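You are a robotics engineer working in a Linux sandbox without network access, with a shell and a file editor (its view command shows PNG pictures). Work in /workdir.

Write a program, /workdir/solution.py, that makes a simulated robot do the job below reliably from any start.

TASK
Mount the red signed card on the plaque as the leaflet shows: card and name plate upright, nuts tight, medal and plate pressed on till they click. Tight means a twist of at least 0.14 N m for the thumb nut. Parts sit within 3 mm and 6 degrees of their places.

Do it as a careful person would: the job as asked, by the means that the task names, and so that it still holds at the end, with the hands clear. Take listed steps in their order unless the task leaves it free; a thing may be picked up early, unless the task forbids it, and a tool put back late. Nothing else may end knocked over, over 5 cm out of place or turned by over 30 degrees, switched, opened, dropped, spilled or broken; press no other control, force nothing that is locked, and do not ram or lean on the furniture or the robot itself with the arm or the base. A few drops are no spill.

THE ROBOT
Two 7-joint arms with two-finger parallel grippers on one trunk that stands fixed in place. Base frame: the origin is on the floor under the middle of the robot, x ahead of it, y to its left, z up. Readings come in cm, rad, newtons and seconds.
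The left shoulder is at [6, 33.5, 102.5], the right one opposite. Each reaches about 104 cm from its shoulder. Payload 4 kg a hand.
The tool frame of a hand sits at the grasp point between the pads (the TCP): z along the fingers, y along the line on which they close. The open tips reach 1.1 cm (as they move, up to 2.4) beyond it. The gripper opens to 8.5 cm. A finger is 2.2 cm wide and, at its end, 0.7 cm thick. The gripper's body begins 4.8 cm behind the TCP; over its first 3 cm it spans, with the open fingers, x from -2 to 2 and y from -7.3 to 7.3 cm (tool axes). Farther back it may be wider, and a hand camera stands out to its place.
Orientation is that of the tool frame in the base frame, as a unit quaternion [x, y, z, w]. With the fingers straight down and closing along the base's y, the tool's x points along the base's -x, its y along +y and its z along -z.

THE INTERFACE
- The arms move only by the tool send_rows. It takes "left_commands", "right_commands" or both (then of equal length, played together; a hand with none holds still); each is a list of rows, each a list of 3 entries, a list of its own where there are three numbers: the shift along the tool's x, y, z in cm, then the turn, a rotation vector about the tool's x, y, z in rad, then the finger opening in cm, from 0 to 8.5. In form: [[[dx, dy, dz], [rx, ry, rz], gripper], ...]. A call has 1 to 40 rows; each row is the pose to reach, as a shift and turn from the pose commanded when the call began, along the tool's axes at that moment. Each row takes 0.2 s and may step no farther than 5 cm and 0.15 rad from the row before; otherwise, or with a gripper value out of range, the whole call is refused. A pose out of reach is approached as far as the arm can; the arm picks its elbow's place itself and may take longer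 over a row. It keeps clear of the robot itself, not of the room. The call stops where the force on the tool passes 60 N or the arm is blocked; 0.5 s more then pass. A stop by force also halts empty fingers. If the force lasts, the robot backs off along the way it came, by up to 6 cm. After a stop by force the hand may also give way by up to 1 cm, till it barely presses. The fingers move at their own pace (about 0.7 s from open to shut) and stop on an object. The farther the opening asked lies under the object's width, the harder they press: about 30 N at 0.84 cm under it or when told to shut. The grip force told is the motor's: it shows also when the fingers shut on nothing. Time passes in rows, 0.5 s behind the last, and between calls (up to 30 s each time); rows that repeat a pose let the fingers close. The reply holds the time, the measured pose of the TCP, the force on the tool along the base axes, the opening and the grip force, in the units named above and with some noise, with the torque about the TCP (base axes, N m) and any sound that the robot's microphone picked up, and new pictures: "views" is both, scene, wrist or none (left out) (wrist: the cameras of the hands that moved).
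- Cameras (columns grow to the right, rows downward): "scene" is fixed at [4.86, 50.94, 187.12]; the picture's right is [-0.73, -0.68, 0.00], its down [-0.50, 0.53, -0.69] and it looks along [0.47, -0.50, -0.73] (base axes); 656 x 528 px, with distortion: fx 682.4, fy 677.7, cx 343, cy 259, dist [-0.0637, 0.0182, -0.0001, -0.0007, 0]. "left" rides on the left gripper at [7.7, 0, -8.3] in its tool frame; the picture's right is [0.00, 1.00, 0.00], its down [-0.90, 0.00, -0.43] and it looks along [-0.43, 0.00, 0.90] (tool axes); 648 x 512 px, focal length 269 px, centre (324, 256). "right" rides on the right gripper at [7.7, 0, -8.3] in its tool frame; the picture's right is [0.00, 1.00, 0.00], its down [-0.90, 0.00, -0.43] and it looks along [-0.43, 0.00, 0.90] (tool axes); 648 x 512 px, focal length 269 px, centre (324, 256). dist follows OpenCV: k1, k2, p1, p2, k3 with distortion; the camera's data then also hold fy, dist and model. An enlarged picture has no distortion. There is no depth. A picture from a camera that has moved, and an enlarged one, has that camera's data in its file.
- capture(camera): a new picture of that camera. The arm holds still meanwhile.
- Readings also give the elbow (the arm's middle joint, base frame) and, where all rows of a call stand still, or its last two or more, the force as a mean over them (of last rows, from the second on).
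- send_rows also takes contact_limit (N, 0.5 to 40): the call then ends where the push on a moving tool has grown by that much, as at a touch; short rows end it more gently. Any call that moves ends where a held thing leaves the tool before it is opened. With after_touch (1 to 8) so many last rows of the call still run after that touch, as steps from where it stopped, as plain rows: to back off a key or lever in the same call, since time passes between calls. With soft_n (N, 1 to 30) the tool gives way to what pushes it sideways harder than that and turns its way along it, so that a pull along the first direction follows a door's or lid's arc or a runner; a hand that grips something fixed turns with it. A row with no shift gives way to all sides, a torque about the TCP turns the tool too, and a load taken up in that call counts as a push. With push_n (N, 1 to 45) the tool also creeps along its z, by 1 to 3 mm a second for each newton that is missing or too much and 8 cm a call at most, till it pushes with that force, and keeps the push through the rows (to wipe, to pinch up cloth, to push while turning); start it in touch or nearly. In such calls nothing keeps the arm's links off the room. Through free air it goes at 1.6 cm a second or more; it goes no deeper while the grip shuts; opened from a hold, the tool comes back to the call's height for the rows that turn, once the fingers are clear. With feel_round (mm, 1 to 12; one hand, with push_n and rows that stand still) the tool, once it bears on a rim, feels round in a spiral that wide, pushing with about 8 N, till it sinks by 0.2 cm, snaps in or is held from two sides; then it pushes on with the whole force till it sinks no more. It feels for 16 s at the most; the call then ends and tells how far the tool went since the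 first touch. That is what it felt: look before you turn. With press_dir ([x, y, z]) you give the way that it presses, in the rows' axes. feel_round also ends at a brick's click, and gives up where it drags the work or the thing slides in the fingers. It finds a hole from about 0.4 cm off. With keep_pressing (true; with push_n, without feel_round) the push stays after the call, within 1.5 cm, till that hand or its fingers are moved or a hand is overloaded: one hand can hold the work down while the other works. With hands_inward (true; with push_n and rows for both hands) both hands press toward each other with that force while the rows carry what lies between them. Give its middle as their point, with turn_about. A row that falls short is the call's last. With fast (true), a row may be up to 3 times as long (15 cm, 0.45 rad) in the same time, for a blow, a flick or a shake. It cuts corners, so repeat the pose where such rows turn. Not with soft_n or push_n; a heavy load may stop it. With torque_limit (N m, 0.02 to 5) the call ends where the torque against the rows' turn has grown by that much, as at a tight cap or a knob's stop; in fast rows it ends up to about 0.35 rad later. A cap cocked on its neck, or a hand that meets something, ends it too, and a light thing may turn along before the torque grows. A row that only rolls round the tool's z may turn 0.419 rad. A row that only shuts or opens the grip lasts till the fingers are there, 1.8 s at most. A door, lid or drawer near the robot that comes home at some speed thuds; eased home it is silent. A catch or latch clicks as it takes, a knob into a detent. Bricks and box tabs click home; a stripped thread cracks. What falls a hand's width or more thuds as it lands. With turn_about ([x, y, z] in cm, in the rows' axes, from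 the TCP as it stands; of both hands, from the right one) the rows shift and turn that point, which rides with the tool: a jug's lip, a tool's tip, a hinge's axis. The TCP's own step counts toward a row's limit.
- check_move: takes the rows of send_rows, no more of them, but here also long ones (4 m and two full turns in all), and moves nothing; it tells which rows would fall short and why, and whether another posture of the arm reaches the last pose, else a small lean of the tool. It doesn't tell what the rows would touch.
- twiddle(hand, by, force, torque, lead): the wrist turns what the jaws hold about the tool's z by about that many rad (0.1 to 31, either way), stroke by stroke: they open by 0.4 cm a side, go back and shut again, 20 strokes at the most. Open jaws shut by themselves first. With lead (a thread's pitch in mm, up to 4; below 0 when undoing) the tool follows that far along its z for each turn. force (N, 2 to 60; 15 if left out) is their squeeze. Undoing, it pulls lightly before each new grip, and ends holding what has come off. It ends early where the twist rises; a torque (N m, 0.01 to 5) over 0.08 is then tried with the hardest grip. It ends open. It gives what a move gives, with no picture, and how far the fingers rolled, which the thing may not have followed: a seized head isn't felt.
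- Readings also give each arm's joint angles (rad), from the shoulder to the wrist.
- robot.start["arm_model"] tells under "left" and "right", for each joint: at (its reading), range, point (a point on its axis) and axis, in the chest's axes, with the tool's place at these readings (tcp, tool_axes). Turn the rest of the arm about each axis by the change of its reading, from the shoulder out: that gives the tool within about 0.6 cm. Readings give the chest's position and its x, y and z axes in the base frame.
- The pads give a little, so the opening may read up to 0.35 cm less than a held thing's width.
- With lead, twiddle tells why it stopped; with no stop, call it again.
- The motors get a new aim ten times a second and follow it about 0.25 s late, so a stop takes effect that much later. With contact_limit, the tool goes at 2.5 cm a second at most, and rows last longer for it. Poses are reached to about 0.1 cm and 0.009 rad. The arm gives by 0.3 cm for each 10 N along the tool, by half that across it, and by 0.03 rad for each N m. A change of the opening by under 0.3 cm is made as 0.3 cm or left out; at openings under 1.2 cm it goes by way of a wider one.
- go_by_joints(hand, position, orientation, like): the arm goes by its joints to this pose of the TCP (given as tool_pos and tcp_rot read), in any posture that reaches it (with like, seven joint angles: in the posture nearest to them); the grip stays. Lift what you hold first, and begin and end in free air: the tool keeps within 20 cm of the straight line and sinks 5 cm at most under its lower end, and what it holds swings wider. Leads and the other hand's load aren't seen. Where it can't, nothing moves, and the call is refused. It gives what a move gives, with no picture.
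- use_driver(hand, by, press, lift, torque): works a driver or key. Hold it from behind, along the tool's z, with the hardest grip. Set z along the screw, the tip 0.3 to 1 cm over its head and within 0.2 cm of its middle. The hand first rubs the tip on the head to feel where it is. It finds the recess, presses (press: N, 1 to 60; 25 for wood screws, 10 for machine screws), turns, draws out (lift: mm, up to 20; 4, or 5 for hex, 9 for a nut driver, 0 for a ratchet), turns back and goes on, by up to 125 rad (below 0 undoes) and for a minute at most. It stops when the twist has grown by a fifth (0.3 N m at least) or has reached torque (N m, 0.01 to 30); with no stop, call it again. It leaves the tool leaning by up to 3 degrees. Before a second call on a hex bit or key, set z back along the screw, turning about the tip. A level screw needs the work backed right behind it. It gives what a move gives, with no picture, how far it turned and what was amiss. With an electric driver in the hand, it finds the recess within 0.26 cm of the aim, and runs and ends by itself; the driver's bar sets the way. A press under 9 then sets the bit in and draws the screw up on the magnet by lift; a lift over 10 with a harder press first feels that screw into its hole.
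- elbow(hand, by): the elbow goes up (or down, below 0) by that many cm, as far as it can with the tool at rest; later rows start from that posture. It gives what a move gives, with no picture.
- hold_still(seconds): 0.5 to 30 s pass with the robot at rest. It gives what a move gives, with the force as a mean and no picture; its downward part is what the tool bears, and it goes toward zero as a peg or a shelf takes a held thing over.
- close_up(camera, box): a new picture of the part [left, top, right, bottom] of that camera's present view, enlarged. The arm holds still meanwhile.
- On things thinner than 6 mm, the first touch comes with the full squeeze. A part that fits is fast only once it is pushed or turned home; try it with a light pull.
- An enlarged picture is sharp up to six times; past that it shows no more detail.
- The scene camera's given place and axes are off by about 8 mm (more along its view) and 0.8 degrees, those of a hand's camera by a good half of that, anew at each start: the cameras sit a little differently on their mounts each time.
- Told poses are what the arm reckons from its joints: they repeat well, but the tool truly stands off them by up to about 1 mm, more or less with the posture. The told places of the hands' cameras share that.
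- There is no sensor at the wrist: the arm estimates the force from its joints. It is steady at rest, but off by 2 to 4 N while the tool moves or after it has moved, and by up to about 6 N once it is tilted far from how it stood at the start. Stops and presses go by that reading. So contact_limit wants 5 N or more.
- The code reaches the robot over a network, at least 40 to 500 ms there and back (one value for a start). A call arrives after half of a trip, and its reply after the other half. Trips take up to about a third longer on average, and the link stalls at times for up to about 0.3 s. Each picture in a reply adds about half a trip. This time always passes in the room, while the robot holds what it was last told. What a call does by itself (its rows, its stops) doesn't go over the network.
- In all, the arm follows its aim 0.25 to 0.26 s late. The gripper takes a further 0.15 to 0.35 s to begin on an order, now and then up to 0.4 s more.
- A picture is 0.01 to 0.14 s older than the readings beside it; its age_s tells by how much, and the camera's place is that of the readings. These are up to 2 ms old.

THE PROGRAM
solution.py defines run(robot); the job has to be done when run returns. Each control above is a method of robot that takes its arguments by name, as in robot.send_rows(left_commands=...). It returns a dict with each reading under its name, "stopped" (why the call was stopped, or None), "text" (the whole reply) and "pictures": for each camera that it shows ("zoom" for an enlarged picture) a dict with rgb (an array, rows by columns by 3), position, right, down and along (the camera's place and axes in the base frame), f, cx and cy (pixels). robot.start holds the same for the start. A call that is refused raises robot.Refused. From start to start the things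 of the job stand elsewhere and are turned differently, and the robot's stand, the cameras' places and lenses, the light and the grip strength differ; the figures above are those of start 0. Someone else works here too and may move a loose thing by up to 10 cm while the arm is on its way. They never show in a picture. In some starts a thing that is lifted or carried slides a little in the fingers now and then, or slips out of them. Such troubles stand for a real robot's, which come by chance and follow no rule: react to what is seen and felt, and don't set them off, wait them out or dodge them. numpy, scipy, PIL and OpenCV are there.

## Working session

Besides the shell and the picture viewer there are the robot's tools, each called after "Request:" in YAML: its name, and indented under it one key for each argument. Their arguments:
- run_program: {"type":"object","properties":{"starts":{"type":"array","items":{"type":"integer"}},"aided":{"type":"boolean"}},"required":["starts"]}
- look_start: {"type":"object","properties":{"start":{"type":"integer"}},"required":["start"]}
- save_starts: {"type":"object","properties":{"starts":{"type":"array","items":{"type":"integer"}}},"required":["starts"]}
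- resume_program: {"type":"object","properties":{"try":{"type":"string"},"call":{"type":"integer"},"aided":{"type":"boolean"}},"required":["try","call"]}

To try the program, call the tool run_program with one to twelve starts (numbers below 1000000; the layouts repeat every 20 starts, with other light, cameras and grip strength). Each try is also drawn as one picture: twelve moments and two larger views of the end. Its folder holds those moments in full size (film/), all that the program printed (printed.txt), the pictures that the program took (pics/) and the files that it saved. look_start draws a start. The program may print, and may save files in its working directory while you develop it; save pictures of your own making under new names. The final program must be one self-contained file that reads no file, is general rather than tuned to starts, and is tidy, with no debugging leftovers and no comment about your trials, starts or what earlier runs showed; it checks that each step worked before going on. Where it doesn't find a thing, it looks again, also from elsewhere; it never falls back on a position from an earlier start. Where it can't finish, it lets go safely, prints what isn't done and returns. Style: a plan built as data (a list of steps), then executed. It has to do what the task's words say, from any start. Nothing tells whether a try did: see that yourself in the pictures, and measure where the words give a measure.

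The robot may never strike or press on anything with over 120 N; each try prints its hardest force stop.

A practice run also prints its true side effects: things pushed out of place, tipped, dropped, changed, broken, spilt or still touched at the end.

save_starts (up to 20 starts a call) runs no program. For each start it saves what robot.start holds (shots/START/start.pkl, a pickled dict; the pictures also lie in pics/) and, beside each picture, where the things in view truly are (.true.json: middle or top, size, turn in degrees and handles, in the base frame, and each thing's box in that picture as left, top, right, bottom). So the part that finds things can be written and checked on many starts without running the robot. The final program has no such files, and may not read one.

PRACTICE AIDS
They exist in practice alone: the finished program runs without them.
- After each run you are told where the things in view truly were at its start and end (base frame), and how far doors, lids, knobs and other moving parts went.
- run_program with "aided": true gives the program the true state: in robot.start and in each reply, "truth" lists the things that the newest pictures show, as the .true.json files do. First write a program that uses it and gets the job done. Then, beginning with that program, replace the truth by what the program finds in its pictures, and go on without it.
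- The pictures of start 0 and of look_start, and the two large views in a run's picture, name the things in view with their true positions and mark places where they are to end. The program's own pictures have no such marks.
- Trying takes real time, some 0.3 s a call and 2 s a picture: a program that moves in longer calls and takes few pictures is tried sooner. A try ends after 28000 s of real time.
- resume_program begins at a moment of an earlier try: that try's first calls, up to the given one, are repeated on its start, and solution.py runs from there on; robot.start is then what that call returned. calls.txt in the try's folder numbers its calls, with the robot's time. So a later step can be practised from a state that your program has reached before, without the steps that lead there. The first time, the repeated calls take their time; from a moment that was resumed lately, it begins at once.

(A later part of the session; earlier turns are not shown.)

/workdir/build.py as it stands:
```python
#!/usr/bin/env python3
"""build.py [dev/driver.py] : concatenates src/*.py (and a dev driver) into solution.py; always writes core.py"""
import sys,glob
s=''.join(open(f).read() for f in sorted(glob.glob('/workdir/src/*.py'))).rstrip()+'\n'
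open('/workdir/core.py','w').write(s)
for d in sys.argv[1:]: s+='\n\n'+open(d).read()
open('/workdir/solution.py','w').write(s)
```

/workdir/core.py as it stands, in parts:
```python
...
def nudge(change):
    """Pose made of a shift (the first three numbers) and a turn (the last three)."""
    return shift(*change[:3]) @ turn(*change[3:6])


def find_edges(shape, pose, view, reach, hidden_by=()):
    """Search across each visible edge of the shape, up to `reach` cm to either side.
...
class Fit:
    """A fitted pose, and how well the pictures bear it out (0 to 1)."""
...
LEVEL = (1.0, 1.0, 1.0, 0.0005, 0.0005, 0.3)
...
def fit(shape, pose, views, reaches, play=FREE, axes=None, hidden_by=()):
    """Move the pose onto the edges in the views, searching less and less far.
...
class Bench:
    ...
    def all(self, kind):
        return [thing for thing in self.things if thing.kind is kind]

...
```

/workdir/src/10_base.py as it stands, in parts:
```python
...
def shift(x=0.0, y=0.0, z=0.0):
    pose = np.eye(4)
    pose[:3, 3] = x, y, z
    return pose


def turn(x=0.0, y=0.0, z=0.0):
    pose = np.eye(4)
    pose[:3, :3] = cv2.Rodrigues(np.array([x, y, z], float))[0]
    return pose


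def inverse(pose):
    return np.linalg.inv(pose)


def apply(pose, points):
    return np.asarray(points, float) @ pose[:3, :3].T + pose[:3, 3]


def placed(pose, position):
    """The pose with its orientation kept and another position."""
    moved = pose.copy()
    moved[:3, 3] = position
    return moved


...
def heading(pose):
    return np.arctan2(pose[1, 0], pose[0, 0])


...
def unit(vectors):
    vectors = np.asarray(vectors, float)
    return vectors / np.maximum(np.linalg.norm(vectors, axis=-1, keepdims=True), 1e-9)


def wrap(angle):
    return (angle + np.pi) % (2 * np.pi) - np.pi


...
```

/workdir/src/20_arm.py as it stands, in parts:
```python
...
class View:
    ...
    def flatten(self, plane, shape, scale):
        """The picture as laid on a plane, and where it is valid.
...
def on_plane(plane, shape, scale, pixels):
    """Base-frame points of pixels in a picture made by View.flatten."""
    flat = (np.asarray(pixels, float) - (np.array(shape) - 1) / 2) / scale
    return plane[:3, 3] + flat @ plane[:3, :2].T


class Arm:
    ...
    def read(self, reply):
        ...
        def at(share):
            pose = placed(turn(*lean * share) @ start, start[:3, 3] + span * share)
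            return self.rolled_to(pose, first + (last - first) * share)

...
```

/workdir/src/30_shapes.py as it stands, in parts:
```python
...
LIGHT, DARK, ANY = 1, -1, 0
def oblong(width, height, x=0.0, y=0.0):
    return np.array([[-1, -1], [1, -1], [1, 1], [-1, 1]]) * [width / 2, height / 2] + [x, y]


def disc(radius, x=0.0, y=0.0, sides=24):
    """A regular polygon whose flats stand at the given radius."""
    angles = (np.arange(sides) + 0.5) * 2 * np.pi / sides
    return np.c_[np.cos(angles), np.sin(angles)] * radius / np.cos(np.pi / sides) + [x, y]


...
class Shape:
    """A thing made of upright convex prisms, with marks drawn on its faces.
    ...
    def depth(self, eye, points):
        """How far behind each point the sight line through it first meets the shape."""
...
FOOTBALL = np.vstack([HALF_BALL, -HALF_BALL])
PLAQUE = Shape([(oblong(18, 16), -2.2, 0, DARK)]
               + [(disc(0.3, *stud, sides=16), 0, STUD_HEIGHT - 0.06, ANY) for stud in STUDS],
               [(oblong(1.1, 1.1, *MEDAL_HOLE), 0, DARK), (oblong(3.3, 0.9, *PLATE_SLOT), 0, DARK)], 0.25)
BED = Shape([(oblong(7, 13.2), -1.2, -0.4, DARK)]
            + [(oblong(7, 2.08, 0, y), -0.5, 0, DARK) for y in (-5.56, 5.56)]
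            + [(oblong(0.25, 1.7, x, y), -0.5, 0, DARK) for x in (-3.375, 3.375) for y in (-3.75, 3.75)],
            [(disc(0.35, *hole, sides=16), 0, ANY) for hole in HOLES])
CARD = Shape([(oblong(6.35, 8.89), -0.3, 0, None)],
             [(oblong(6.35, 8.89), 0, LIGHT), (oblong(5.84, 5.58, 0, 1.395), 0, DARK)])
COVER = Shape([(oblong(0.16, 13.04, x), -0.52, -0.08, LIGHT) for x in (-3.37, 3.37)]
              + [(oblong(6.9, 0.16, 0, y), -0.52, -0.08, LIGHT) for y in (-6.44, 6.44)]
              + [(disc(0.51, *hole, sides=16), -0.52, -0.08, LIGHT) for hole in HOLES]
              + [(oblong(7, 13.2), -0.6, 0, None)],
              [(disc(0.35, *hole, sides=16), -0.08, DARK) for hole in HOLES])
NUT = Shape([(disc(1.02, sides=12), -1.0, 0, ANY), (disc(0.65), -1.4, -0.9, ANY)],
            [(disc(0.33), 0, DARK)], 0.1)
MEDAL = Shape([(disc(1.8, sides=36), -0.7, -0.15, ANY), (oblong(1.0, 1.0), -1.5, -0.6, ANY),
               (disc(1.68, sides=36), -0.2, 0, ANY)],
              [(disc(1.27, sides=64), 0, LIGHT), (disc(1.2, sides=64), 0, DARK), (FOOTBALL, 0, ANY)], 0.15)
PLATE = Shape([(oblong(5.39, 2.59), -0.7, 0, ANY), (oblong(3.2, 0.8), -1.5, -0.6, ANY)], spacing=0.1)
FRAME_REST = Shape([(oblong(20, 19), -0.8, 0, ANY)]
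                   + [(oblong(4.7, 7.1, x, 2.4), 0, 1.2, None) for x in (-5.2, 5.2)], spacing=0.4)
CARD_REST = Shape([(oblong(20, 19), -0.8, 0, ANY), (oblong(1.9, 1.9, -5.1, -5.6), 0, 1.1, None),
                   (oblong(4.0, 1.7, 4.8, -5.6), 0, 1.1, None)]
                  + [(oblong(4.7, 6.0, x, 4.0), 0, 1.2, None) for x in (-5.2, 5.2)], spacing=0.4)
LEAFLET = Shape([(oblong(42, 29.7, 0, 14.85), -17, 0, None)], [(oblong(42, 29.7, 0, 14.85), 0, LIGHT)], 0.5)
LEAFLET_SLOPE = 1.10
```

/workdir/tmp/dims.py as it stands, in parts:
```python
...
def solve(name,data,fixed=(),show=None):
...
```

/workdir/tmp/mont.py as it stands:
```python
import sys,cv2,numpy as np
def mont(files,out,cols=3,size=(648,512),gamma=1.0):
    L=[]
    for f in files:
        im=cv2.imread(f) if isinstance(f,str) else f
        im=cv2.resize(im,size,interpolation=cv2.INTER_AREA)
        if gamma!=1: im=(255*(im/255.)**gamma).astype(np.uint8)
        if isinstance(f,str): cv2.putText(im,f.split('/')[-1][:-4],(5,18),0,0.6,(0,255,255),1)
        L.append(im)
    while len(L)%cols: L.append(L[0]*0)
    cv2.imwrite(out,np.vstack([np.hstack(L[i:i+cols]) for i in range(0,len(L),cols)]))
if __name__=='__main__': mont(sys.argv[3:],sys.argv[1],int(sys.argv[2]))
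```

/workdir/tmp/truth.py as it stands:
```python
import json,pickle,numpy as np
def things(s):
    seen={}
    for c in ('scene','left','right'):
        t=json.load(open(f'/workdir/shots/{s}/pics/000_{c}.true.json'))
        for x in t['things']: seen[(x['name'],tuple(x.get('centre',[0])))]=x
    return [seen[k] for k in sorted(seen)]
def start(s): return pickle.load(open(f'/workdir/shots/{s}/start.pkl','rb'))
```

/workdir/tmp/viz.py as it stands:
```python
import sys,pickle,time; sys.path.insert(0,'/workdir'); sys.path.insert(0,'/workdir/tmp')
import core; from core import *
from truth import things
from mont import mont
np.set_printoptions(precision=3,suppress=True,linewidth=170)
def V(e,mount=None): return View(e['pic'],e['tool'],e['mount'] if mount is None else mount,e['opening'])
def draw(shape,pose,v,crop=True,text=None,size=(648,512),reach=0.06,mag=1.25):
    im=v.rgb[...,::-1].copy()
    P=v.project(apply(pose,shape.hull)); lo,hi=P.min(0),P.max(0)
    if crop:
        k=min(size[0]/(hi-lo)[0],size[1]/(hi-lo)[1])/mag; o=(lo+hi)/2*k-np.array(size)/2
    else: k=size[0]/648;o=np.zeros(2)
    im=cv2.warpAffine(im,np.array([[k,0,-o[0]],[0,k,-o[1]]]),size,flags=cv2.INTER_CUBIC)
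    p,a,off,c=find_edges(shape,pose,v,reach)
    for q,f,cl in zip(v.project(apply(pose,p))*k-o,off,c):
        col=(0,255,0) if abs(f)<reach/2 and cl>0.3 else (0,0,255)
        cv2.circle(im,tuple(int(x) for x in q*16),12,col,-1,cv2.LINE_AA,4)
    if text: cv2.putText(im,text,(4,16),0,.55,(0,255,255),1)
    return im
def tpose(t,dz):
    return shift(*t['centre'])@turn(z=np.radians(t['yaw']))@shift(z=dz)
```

View /workdir/tmp/a.png

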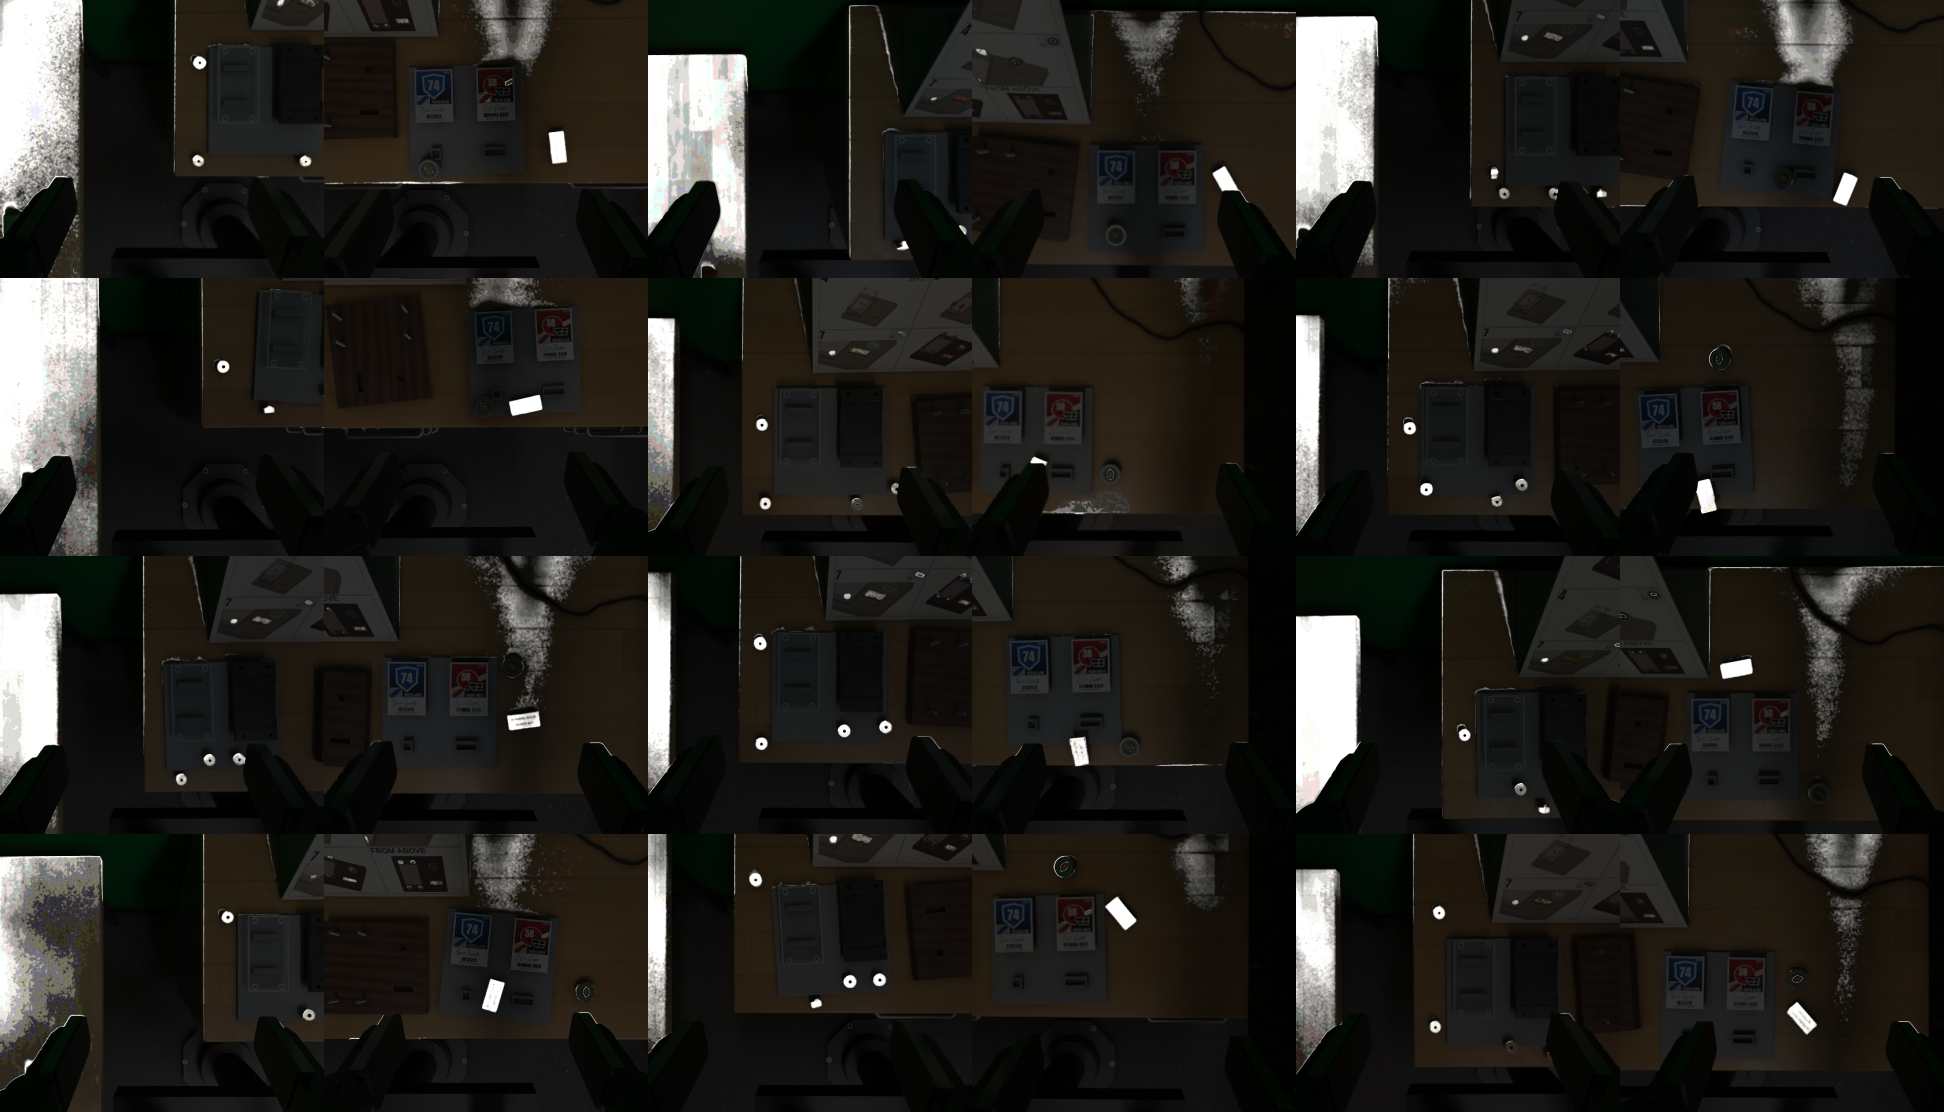

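```bash
cd /workdir
python3 - <<'EOF'
s=open('src/30_shapes.py').read()
s=s.replace('''PLATE = Shape([(oblong(5.39, 2.59), -0.7, 0, ANY), (oblong(3.2, 0.8), -1.5, -0.6, ANY)], spacing=0.1)
''','''PLATE = Shape([(oblong(5.39, 2.59), -0.7, 0, ANY), (oblong(3.2, 0.8), -1.5, -0.6, ANY)],
              [(oblong(4.3, 0.36, 0, 0.45), 0, DARK), (oblong(3.1, 0.36, 0, -0.5), 0, DARK)], 0.1)
''')
s=s.replace('''LEAFLET_SLOPE = 1.10
''','''LEAFLET_FOOT = Shape([(oblong(42, 3, 0, 1.5), -0.1, 0, None)], [(oblong(42, 3, 0, 1.5), 0, LIGHT)], 0.5)
LEAFLET_SLOPE = 1.10
''')
open('src/30_shapes.py','w').write(s)
EOF
cat > src/35_kinds.py <<'EOF'
@dataclass(frozen=True, eq=False)
class Kind:
    """What is known of a kind of thing before it is seen.

    paint: (colour, outline, hole in that outline or None, weight) for telling it from other things
    height: how far above the table its top face usually lies
    alike: in how many turns about its z it looks and fits the same
    lies: turns by which it may lie otherwise than face up
    grips: (angle of the closing line, width) for each way to take it
    waist: how far under the top face the pads hold it; bite: how far past that the tips may go
    """
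    name: str
    shape: Shape
    paint: tuple = ()
    height: float = 0.0
    alike: int = 1
    lies: tuple = ()
    grips: tuple = ()
    waist: float = 0.0
    bite: float = 0.0


def tipped(angles, ways):
    return tuple(turn(angle * np.cos(way), angle * np.sin(way))
                 for angle in angles for way in np.arange(ways) * 2 * np.pi / ways)


def card_paint(colour):
    return (colour, oblong(5.8, 3.6, 0, 2.3), None, 1.2), ("white", oblong(6, 2.6, 0, -3), None, 0.5)


REST_PAINT = (("grey", oblong(19.5, 18.5), None, 1), ("grey", oblong(24, 23), oblong(21.5, 20.5), -1))

plaque = Kind("plaque", PLAQUE, (("walnut", oblong(18, 16), None, 1),
                                 ("walnut", oblong(22, 20), oblong(20, 18), -0.5)), 2.2)
leaflet = Kind("leaflet", LEAFLET)
leaflet_foot = Kind("leaflet", LEAFLET_FOOT, (("white", oblong(42, 1.2, 0, 0.7), None, 1),
                                              ("white", oblong(47, 3.5), oblong(43, 3.5, 0, 1.3), -1)))
frame_rest = Kind("rest of bed and cover", FRAME_REST, REST_PAINT + (("black", oblong(6, 12, 5.2, 2.4), None, 0.6),), 0.8)
card_rest = Kind("rest of the cards", CARD_REST, REST_PAINT + (("white", oblong(16, 2.6, 0, 1), None, 0.8),), 0.8)
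other_card = Kind("blue card", CARD, card_paint("blue"), 2.3)
bed = Kind("card bed", BED, (("black", oblong(7, 13.2), None, 1), ("black", oblong(11, 17), oblong(9, 15), -0.8)),
           3.2, alike=2, lies=tipped([0.25], 4), grips=((0, 7.0),), waist=0.8, bite=0.3)
card = Kind("red card", CARD, card_paint("red"),
            2.3, lies=tipped([0.25], 4), grips=((0, 6.35),), waist=0.15, bite=0.2)
cover = Kind("cover", COVER, (("line", oblong(7.0, 13.2), oblong(6.4, 12.6), 1.5),),
             2.6, alike=2, lies=tipped([0.25], 4), grips=((0, 7.0),), waist=0.3, bite=0.25)
nut = Kind("thumb nut", NUT, (("yellow", disc(0.95), disc(0.35), 1.5), ("yellow", disc(2.3), disc(1.5), -1.5)),
           1.6, alike=12, lies=tipped([0.8], 8) + tipped([np.pi / 2], 16) + (turn(x=np.pi),),
           grips=tuple((step * np.pi / 6, 2.06) for step in range(6)), waist=0.5, bite=0.5)
medal = Kind("medal", MEDAL, (("green", disc(1.5), disc(0.9), 1), ("red", FOOTBALL, None, 0.7),
                              ("green", disc(2.8), disc(2.1), -1)),
             1.9, alike=2, lies=tipped([0.4], 6),
             grips=tuple((step * np.pi / 12, 3.6) for step in range(12)), waist=0.4, bite=0.2)
plate = Kind("name plate", PLATE, (("yellow", oblong(5.2, 2.3), None, 1.5),
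                                   ("yellow", oblong(8, 5.2), oblong(6.2, 3.4), -1.5)),
             1.9, lies=tipped([0.5], 2), grips=((0, 5.4), (np.pi / 2, 2.6)), waist=0.35, bite=0.25)


EOF
cat > src/50_find.py <<'EOF'
# ---------------------------------------------------------------------------------------------
# Finding things in pictures
# ---------------------------------------------------------------------------------------------

def ramp(values, none, full):
    return np.clip((values - none) / (full - none), 0, 1)


def look_of(image, valid, scale):
    """Per pixel: how much it has of each colour, and the doubled direction of its edges."""
    image = image.astype(np.float32) / 255
    hue, purity, light = cv2.split(cv2.cvtColor(cv2.GaussianBlur(image, (0, 0), 0.6), cv2.COLOR_RGB2HSV))
    hue = (hue + 60) % 360 - 60
    plain = ramp(purity, 0.32, 0.2)
    grey = image.mean(2)
    around = cv2.morphologyEx(grey, cv2.MORPH_OPEN, np.ones((2 * int(0.3 * scale) + 3,) * 2, np.uint8))
    layers = {
        "yellow": ramp(hue, 30, 50) * ramp(hue, 64, 56) * ramp(purity, 0.15, 0.35) * ramp(light, 0.2, 0.35),
        "wood": ramp(hue, 24, 29) * ramp(hue, 62, 52) * ramp(purity, 0.2, 0.3) * ramp(light, 0.12, 0.22),
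        "walnut": ramp(hue, 0, 8) * ramp(hue, 33, 28) * ramp(purity, 0.1, 0.25) * ramp(light, 0.62, 0.5),
        "red": ramp(abs(hue), 27, 19) * ramp(purity, 0.35, 0.55),
        "green": ramp(abs(hue - 130), 50, 35) * ramp(purity, 0.12, 0.3) * ramp(light, 0.08, 0.16),
        "blue": ramp(abs(hue - 215), 30, 20) * ramp(purity, 0.3, 0.5),
        "black": ramp(light, 0.38, 0.28) * ramp(purity, 0.55, 0.35),
        "grey": plain,
        "white": plain * ramp(light, 0.5, 0.7),
        "line": plain * ramp((grey - around) / (around + 0.15), 0.03, 0.15),
    }
    logs = np.log(image + 0.1)
    slopes = cv2.Sobel(logs, -1, 1, 0) + 1j * cv2.Sobel(logs, -1, 0, 1)
    edges = (slopes ** 2).sum(2) / ((abs(slopes) ** 2).sum(2) + 0.3)
    layers["cos"], layers["sin"] = edges.real, edges.imag
    valid = cv2.erode(valid.astype(np.uint8), np.ones((3, 3), np.uint8))
    return {name: (layer * valid).astype(np.float32) for name, layer in layers.items()}


@lru_cache(maxsize=None)
def stencils(kind):
    """A scale (pixels to the cm), and for each heading of the thing the weights on each layer."""
    shape = kind.shape
    scale = np.clip(40 / shape.radius, 3.0, 10.0)
    half = int((shape.radius + 3.5) * scale)
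    chosen, across, _ = shape.edges(np.array([0.01, 0.01, 500.0]))
    level = abs(shape.tangents[chosen, 2]) < 0.5
    points, across = shape.points[chosen[level], :2], across[level, 0] + 1j * across[level, 1]
    span = 2 * np.pi / kind.alike
    count = max(1, round(span * shape.radius * scale / 2.5))
    result = []
    for angle in np.arange(count) * span / count:
        to_pixels = scale * turn(z=angle)[:2, :2].T
        columns, rows = np.round(points @ to_pixels + half).astype(int).T
        edges = np.zeros((2 * half + 1,) * 2, complex)
        np.add.at(edges, (rows, columns), (across * np.exp(1j * angle)) ** 2 / len(points))
        layers = {"cos": edges.real, "sin": edges.imag}
        for colour, outline, hole, weight in kind.paint:
            area = np.zeros(edges.shape)
            for polygon, value in ((outline, 1), (hole, 0)):
                if polygon is not None:
                    cv2.fillPoly(area, [np.round(16 * (polygon @ to_pixels + half)).astype(np.int32)], value, shift=4)
            layers[colour] = layers.get(colour, 0) + weight * area / area.sum()
        result.append((angle, {name: layer.astype(np.float32) for name, layer in layers.items()}))
    return scale, result


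def sweep(kind, view, middle, extent, count=1):
    """The likeliest level poses of a thing within `extent` (x, y) of a point, at its height."""
    scale, headings = stencils(kind)
    plane, border = shift(*middle), len(headings[0][1]["cos"]) // 2
    size = tuple(2 * (int(length * scale) + border) + 1 for length in extent)
    layers = look_of(*view.flatten(plane, size, scale), scale)
    best = angles = None
    for angle, weights in headings:
        scores = sum(cv2.matchTemplate(layers[name], stencil, cv2.TM_CCORR) for name, stencil in weights.items())
        if best is None:
            best, angles = scores, np.full(scores.shape, angle)
        angles[scores > best] = angle
        best = np.maximum(best, scores)
    found = []
    for _ in range(count):
        row, column = np.unravel_index(best.argmax(), best.shape)
        position = on_plane(plane, size, scale, [column + border, row + border])
        found.append(Fit(shift(*position) @ turn(z=angles[row, column]), float(best[row, column])))
        cv2.circle(best, (int(column), int(row)), int(1.3 * kind.shape.radius * scale), -9.0, -1)
    return found


def crossing(views, points):
    """Where the views' sight lines through the points come closest."""
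    rays = [unit(point - view.eye) for view, point in zip(views, points)]
    across = [np.eye(3) - np.outer(ray, ray) + 0.001 * np.eye(3) for ray in rays]
    return np.linalg.solve(sum(across), sum(matrix @ point for matrix, point in zip(across, points)))


def measure(kind, views, near, extent=3.0):
    """The pose of a thing that lies near a point in any of its ways, from close views."""
    sightings = [sweep(kind, view, near, (extent, extent))[0] for view in views]
    clearest = max(sightings, key=lambda sighting: sighting.score)
    middle = crossing(views, [sighting.pose[:3, 3] for sighting in sightings])
    if np.linalg.norm(middle - clearest.pose[:3, 3]) > 3.0:
        middle = clearest.pose[:3, 3]
    start = placed(clearest.pose, middle)
    ends = [start] if kind.alike > 1 else [start, start @ turn(z=np.pi)]
    rise = kind.waist if kind is nut else 0.0
    poses = [end @ lie @ shift(z=rise) for end in ends for lie in (np.eye(4), *kind.lies)]
    reach = np.clip(0.08 * kind.shape.radius, 0.3, 0.6)
    tries = [fit(kind.shape, pose, views, (reach, 0.6 * reach, 0.12)) for pose in poses]
    tries.sort(key=lambda attempt: -attempt.score)
    twists = (-0.17, 0.0, 0.17) if kind is nut else (0.0,)
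    best = max((fit(kind.shape, attempt.pose @ turn(z=twist), views, (0.15, 0.1, 0.06, 0.05, 0.05))
                for attempt in tries[:3] for twist in twists), key=lambda attempt: attempt.score)
    return best, clearest.score


def calibration(kind, views, near):
    """The change of the camera's mount that makes all views show the thing in one place."""
    poses = [sweep(kind, view, near, (2.5, 2.5))[0].pose for view in views]
    poses = [fit(kind.shape, pose, [view], (0.4, 0.3, 0.2, 0.12), LEVEL).pose for pose, view in zip(poses, views)]
    for index, pose in enumerate(poses):
        poses[index] = pose @ turn(z=np.pi * round(wrap(heading(poses[0]) - heading(pose)) / np.pi))
    anchor, change = poses[0], np.zeros(12)
    for reach in (0.12, 0.08, 0.05):
        sights = []
        for pose, view in zip(poses, views):
            pose = fit(kind.shape, pose, [view], (reach, reach)).pose
            points, across, offsets, clarity = find_edges(kind.shape, pose, view, reach)
            local = inverse(view.camera)
            normals = across @ local[:3, :3].T
            heights = np.sum(normals * apply(local @ pose, points), 1) + offsets
            sights.append((local, points, normals, heights, clarity / (1 + (2 * offsets / reach) ** 2)))

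        def misses(x):
            pose, mount = anchor @ nudge(x[6:]), inverse(nudge(x[:6]))
            return np.concatenate([weights * (np.sum(normals * apply(mount @ local @ pose, points), 1) - heights)
                                   for local, points, normals, heights, weights in sights])

        change = least_squares(misses, change, loss="soft_l1", f_scale=0.01, x_scale=[1, 1, 1, 0.05, 0.05, 0.05] * 2).x
        pose, correction = anchor @ nudge(change[6:]), nudge(change[:6])
        poses = [view.camera @ inverse(view.camera @ correction) @ pose for view in views]
    return correction, min(fit(kind.shape, pose, [view], (0.08,), (1e-4,) * 6).score for pose, view in zip(poses, views))


EOF
./build.py && cd tmp && cat >> viz.py <<'EOF'
KN={'walnut plaque':(plaque,-0.1),'card bed':(bed,.6),'acrylic cover':(cover,.3),'signed card':(card,.2),'football medal':(medal,.75),'name plate':(plate,.75),'thumb nut':(nut,.7)}
import re,ast
def truths(s):
    """complete truth of a layout from the aided pictures of a collection"""
    T={}
    for t in things(s%20): T[(t['name'],tuple(np.round(t.get('centre',[0]))))]=t
    try:
        for e in pickle.load(open(f'/workdir/data/d{s}.pkl','rb')):
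            tr=e['truth']; tr=tr['things'] if isinstance(tr,dict) else tr
            for t in tr or []:
                if 'yaw' in t and not any(u['name']==t['name'] and np.linalg.norm(np.subtract(u['centre'],t['centre']))<1 for u in T.values()): T[(t['name'],tuple(t['centre']))]=t
    except FileNotFoundError: pass
    return list(T.values())
EOF
cat > s1.py <<'EOF'
from viz import *
K={'walnut plaque':[plaque],'card bed':[bed],'acrylic cover':[cover],'signed card':[card,other_card],'football medal':[medal],'name plate':[plate],'thumb nut':[nut],'parts rest':[card_rest,frame_rest],'card plaque leaflet':[leaflet_foot]}
res={}
for s in range(40,52):
    L=pickle.load(open(f'../data/d{s}.pkl','rb')); T=truths(s)
    vs=[V(e) for e in L if e['tag']=='survey']
    lf=[t for t in T if t['name']=='card plaque leaflet']; LP=shift(lf[0]['centre'][0]-9.65,lf[0]['centre'][1],93)@turn(z=np.radians(lf[0]['yaw']))@turn(x=1.1)
    for n,ks in K.items():
        ts=sorted([t for t in T if t['name']==n],key=lambda t:t['centre'][1])
        for i,k in enumerate(ks):
            tt=ts if k is nut else ts[i:i+1]; t0=time.time()
            C=[(f,v) for v in vs for f in sweep(k,v,[50,v.eye[1],93+k.height],(26,28),8 if k is nut else 3)]
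            if k is not leaflet_foot: C=[(f,v) for f,v in C if LEAFLET.depth(apply(inverse(LP),v.eye),apply(inverse(LP),[f.pose[:3,3]]))[0]>0]
            off=[-9.65,0] if k is leaflet_foot else [0,0]
            d=lambda f,t:np.linalg.norm(f.pose[:2,3]-t['centre'][:2]-off)
            r=res.setdefault(k.name,dict(good=[],bad=[],err=[],yaw=[],t=0)); r['t']=time.time()-t0
            for t in tt:
                g=max([f for f,_ in C if d(f,t)<2] or [Fit(np.eye(4),0)],key=lambda f:f.score); r['good'].append(g.score); r['err'].append(d(g,t))
                p=2*np.pi/(2 if k is plate else k.alike); r['yaw'].append(np.degrees((heading(g.pose)-np.radians(t['yaw'])+p/2)%p-p/2))
            b=max([f for f,_ in C if all(d(f,t)>=2 for t in tt+([u for u in T if u['name']=='name plate'] if k is nut else []))  and not(k is nut and any(d(f,u)<3.5 for u in T if u['name']=='name plate'))],key=lambda f:f.score); r['bad'].append(b.score)
np.set_printoptions(precision=2)
for n,r in res.items(): print(n,'t%.1f'%r['t'],'\n good',np.sort(r['good'])[:12] if n=='thumb nut' else np.array(r['good']),'\n bad ',np.array(r['bad']),'\n err max %.1f yaw'%max(r['err']),np.round(np.sort(np.abs(r['yaw']))[-4:]))
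EOF
time python3 s1.py
```

```text
plaque t2.6 
 good [1.67 1.35 1.66 1.61 1.52 1.6  1.42 1.68 1.38 1.58 1.59 1.51] 
 bad  [0.5  0.84 0.56 1.07 0.51 0.94 0.78 0.53 0.62 0.51 0.52 0.84] 
 err max 0.6 yaw [1. 1. 2. 2.]
card bed t1.2 
 good [1.69 1.26 1.68 1.68 1.5  1.59 1.6  1.65 1.56 1.64 1.71 1.71] 
 bad  [1.03 1.11 1.04 0.98 0.91 0.9  1.   0.97 1.1  1.07 1.01 1.07] 
 err max 0.8 yaw [0. 0. 1. 3.]
cover t1.0 
 good [1.54 1.68 1.73 1.73 1.48 1.78 1.55 1.86 1.23 1.6  2.07 1.67] 
 bad  [1.02 0.81 0.93 0.99 0.91 0.92 0.88 0.98 0.82 0.95 1.02 0.83] 
 err max 0.9 yaw [0. 0. 1. 1.]
red card t5.4 
 good [2.11 1.95 1.88 2.02 2.   2.   2.03 2.06 2.04 2.09 2.11 2.06] 
 bad  [1.36 1.36 1.37 1.32 1.34 1.34 1.35 1.37 1.36 1.32 1.37 1.33] 
 err max 1.1 yaw [1. 2. 2. 2.]
blue card t4.3 
 good [2.15 2.08 2.21 2.09 2.04 2.17 2.18 2.18 2.08 2.14 2.13 2.06] 
 bad  [1.31 1.32 1.22 1.28 1.32 1.3  1.31 1.34 1.33 1.29 1.33 1.34] 
 err max 1.2 yaw [1. 2. 2. 2.]
medal t2.2 
 good [1.38 1.08 1.7  1.52 1.04 1.79 1.65 1.07 1.24 1.46 1.64 1.48] 
 bad  [1.03 1.08 1.01 0.94 0.98 0.99 0.98 1.01 0.91 0.96 1.03 0.99] 
 err max 0.7 yaw [ 6.  7.  9. 12.]
name plate t8.0 
 good [1.18 0.66 1.4  1.44 1.46 1.54 1.37 1.3  1.34 1.45 1.31 1.26] 
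 bad  [0.83 0.92 0.87 0.81 0.81 0.95 0.98 1.03 1.01 0.85 0.87 0.75] 
 err max 1.2 yaw [2. 2. 2. 6.]
thumb nut t0.5 
 good [0.85 0.86 0.88 0.92 0.96 1.02 1.25 1.28 1.33 1.33 1.34 1.38] 
 bad  [0.74 0.86 0.84 0.65 0.82 0.71 0.76 0.62 0.88 0.74 0.73 0.55] 
 err max 1.1 yaw [15. 15. 15. 15.]
rest of the cards t2.2 
 good [2.19 2.1  2.08 1.94 2.35 1.95 2.23 2.12 2.03 2.03 2.26 2.01] 
 bad  [2.26 1.57 1.84 1.92 2.15 1.7  1.63 1.85 1.44 1.91 2.   1.71] 
 err max 1.0 yaw [1. 2. 2. 2.]
rest of bed and cover t3.2 
 good [2.41 2.01 2.42 2.38 2.23 2.28 2.12 2.38 2.02 2.29 2.37 2.17] 
 bad  [1.64 1.66 1.61 1.6  1.56 1.42 1.56 1.52 1.5  1.73 1.74 1.43] 
 err max 0.9 yaw [1. 1. 1. 1.]
leaflet t3.2 
 good [1.21 1.05 1.05 1.02 1.15 0.93 1.09 0.86 1.14 1.15 1.07 1.18] 
 bad  [0.67 0.91 0.6  0.66 1.07 0.81 0.72 0.92 0.85 0.87 1.02 0.76] 
 err max 1.8 yaw [1. 1. 1. 1.]
real	8m11.923s
user	8m8.883s
sys	0m3.566s
```

```bash
cd /workdir && python3 - <<'EOF'
s=open('src/50_find.py').read()
s=s.replace('''def stencils(kind):
    """A scale (pixels to the cm), and for each heading of the thing the weights on each layer."""
    shape = kind.shape
    scale = np.clip(40 / shape.radius, 3.0, 10.0)
''','''def stencils(kind, detail):
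    """A scale (pixels to the cm), and for each heading of the thing the weights on each layer."""
    shape = kind.shape
    scale = np.clip(detail / shape.radius, 2.0, detail / 3.5)
''')
s=s.replace("half = int((shape.radius + 3.5) * scale)","half = int((1.1 * shape.radius + 1.8) * scale)")
a=s.index('def sweep'); b=s.index('    found = []\n    for _ in range(count)')
s=s[:a]+'''def sweep(kind, view, middle, extent, count=1):
    """The likeliest level poses of a thing within `extent` (x, y) of a point, at its height."""
    scale, headings = stencils(kind, 36 if max(extent) < 8 else 20)
    plane, border = shift(*middle), len(headings[0][1]["cos"]) // 2
    size = tuple(2 * (int(length * scale) + border) + 1 for length in extent)
    fine = int(np.ceil(7 / scale))
    layers = look_of(*view.flatten(plane, (size[0] * fine, size[1] * fine), scale * fine), scale * fine)
    layers = {name: cv2.resize(layers[name], size, interpolation=cv2.INTER_AREA) for name in headings[0][1]}
    best = angles = None
    for angle, weights in headings:
        cues = {name: cv2.matchTemplate(layers[name], stencil, cv2.TM_CCORR) for name, stencil in weights.items()}
        cues["cos"] += cues.pop("sin")
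        scores = np.prod([np.maximum(cue, 0) + 0.03 for cue in cues.values()], 0) ** (1 / len(cues))
        if best is None:
            best, angles = scores, np.full(scores.shape, angle)
        angles[scores > best] = angle
        best = np.maximum(best, scores)
'''+s[b:]
open('src/50_find.py','w').write(s)
s=open('src/35_kinds.py').read()
s=s.replace("None, 1.2), (\"white\", oblong(6, 2.6, 0, -3), None, 0.5)","None, 1), (\"white\", oblong(6, 2.6, 0, -3), None, 1)")
s=s.replace("None, 0.6),), 0.8)","None, 1),), 0.8)").replace("None, 0.8),), 0.8)","None, 1), (\"blue\", oblong(16, 4, 0, 6), None, 2)), 0.8)")
s=s.replace("1.5),),","1),),").replace(", 1.5)",", 1)").replace(", -1.5)",", -1)").replace("None, 0.7)","None, 1)")
open('src/35_kinds.py','w').write(s)
EOF
./build.py; cd tmp; time python3 s1.py
```

```text
plaque t1.0 
 good [0.63 0.5  0.64 0.56 0.57 0.61 0.57 0.59 0.54 0.69 0.64 0.57] 
 bad  [0.15 0.12 0.14 0.13 0.38 0.11 0.35 0.12 0.29 0.12 0.14 0.36] 
 err max 0.8 yaw [180. 180. 180. 180.]
card bed t0.6 
 good [0.67 0.48 0.66 0.72 0.61 0.59 0.66 0.63 0.6  0.63 0.7  0.65] 
 bad  [0.48 0.5  0.41 0.43 0.37 0.4  0.46 0.39 0.46 0.45 0.44 0.46] 
 err max 0.8 yaw [4. 4. 4. 4.]
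cover t0.6 
 good [0.47 0.49 0.49 0.59 0.44 0.48 0.52 0.52 0.37 0.46 0.64 0.44] 
 bad  [0.42 0.37 0.35 0.37 0.41 0.41 0.42 0.42 0.39 0.38 0.42 0.42] 
 err max 0.7 yaw [4. 4. 4. 4.]
red card t1.2 
 good [0.78 0.68 0.68 0.77 0.75 0.76 0.72 0.75 0.7  0.74 0.77 0.75] 
 bad  [0.31 0.31 0.28 0.29 0.38 0.29 0.31 0.29 0.27 0.29 0.29 0.36] 
 err max 1.2 yaw [3. 4. 4. 4.]
blue card t1.2 
 good [0.8  0.74 0.8  0.8  0.76 0.83 0.78 0.81 0.73 0.78 0.79 0.76] 
 bad  [0.28 0.26 0.26 0.28 0.28 0.28 0.36 0.28 0.26 0.27 0.28 0.28] 
 err max 1.2 yaw [3. 4. 4. 4.]
medal t1.1 
 good [0.45 0.27 0.4  0.51 0.28 0.52 0.5  0.31 0.32 0.5  0.5  0.48] 
 bad  [0.33 0.3  0.34 0.21 0.31 0.28 0.3  0.3  0.28 0.29 0.25 0.29] 
 err max 1.0 yaw [14. 16. 22. 38.]
name plate t1.9 
 good [0.44 0.27 0.5  0.55 0.55 0.57 0.5  0.48 0.51 0.56 0.5  0.5 ] 
 bad  [0.3  0.34 0.34 0.29 0.31 0.31 0.32 0.32 0.35 0.29 0.27 0.27] 
 err max 1.0 yaw [2. 3. 5. 7.]
thumb nut t0.6 
 good [0.32 0.32 0.33 0.34 0.36 0.39 0.47 0.48 0.5  0.51 0.52 0.53] 
 bad  [0.27 0.33 0.34 0.22 0.3  0.28 0.34 0.26 0.35 0.31 0.24 0.26] 
 err max 0.9 yaw [14. 15. 15. 15.]
rest of the cards t1.5 
 good [0.64 0.6  0.6  0.55 0.62 0.57 0.63 0.64 0.6  0.58 0.61 0.59] 
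 bad  [0.31 0.2  0.21 0.26 0.31 0.38 0.23 0.38 0.19 0.29 0.28 0.36] 
 err max 1.1 yaw [1. 2. 2. 2.]
rest of bed and cover t1.2 
 good [0.86 0.73 0.87 0.8  0.79 0.84 0.78 0.83 0.69 0.8  0.75 0.83] 
 bad  [0.54 0.6  0.57 0.55 0.5  0.46 0.5  0.52 0.48 0.6  0.54 0.49] 
 err max 1.0 yaw [1. 1. 1. 3.]
leaflet t1.7 
 good [0.54 0.47 0.44 0.47 0.43 0.42 0.47 0.39 0.5  0.47 0.51 0.49] 
 bad  [0.31 0.42 0.47 0.39 0.42 0.36 0.48 0.41 0.41 0.39 0.33 0.45] 
 err max 1.7 yaw [1. 2. 2. 2.]
real	2m29.516s
user	2m22.525s
sys	0m9.554s
```

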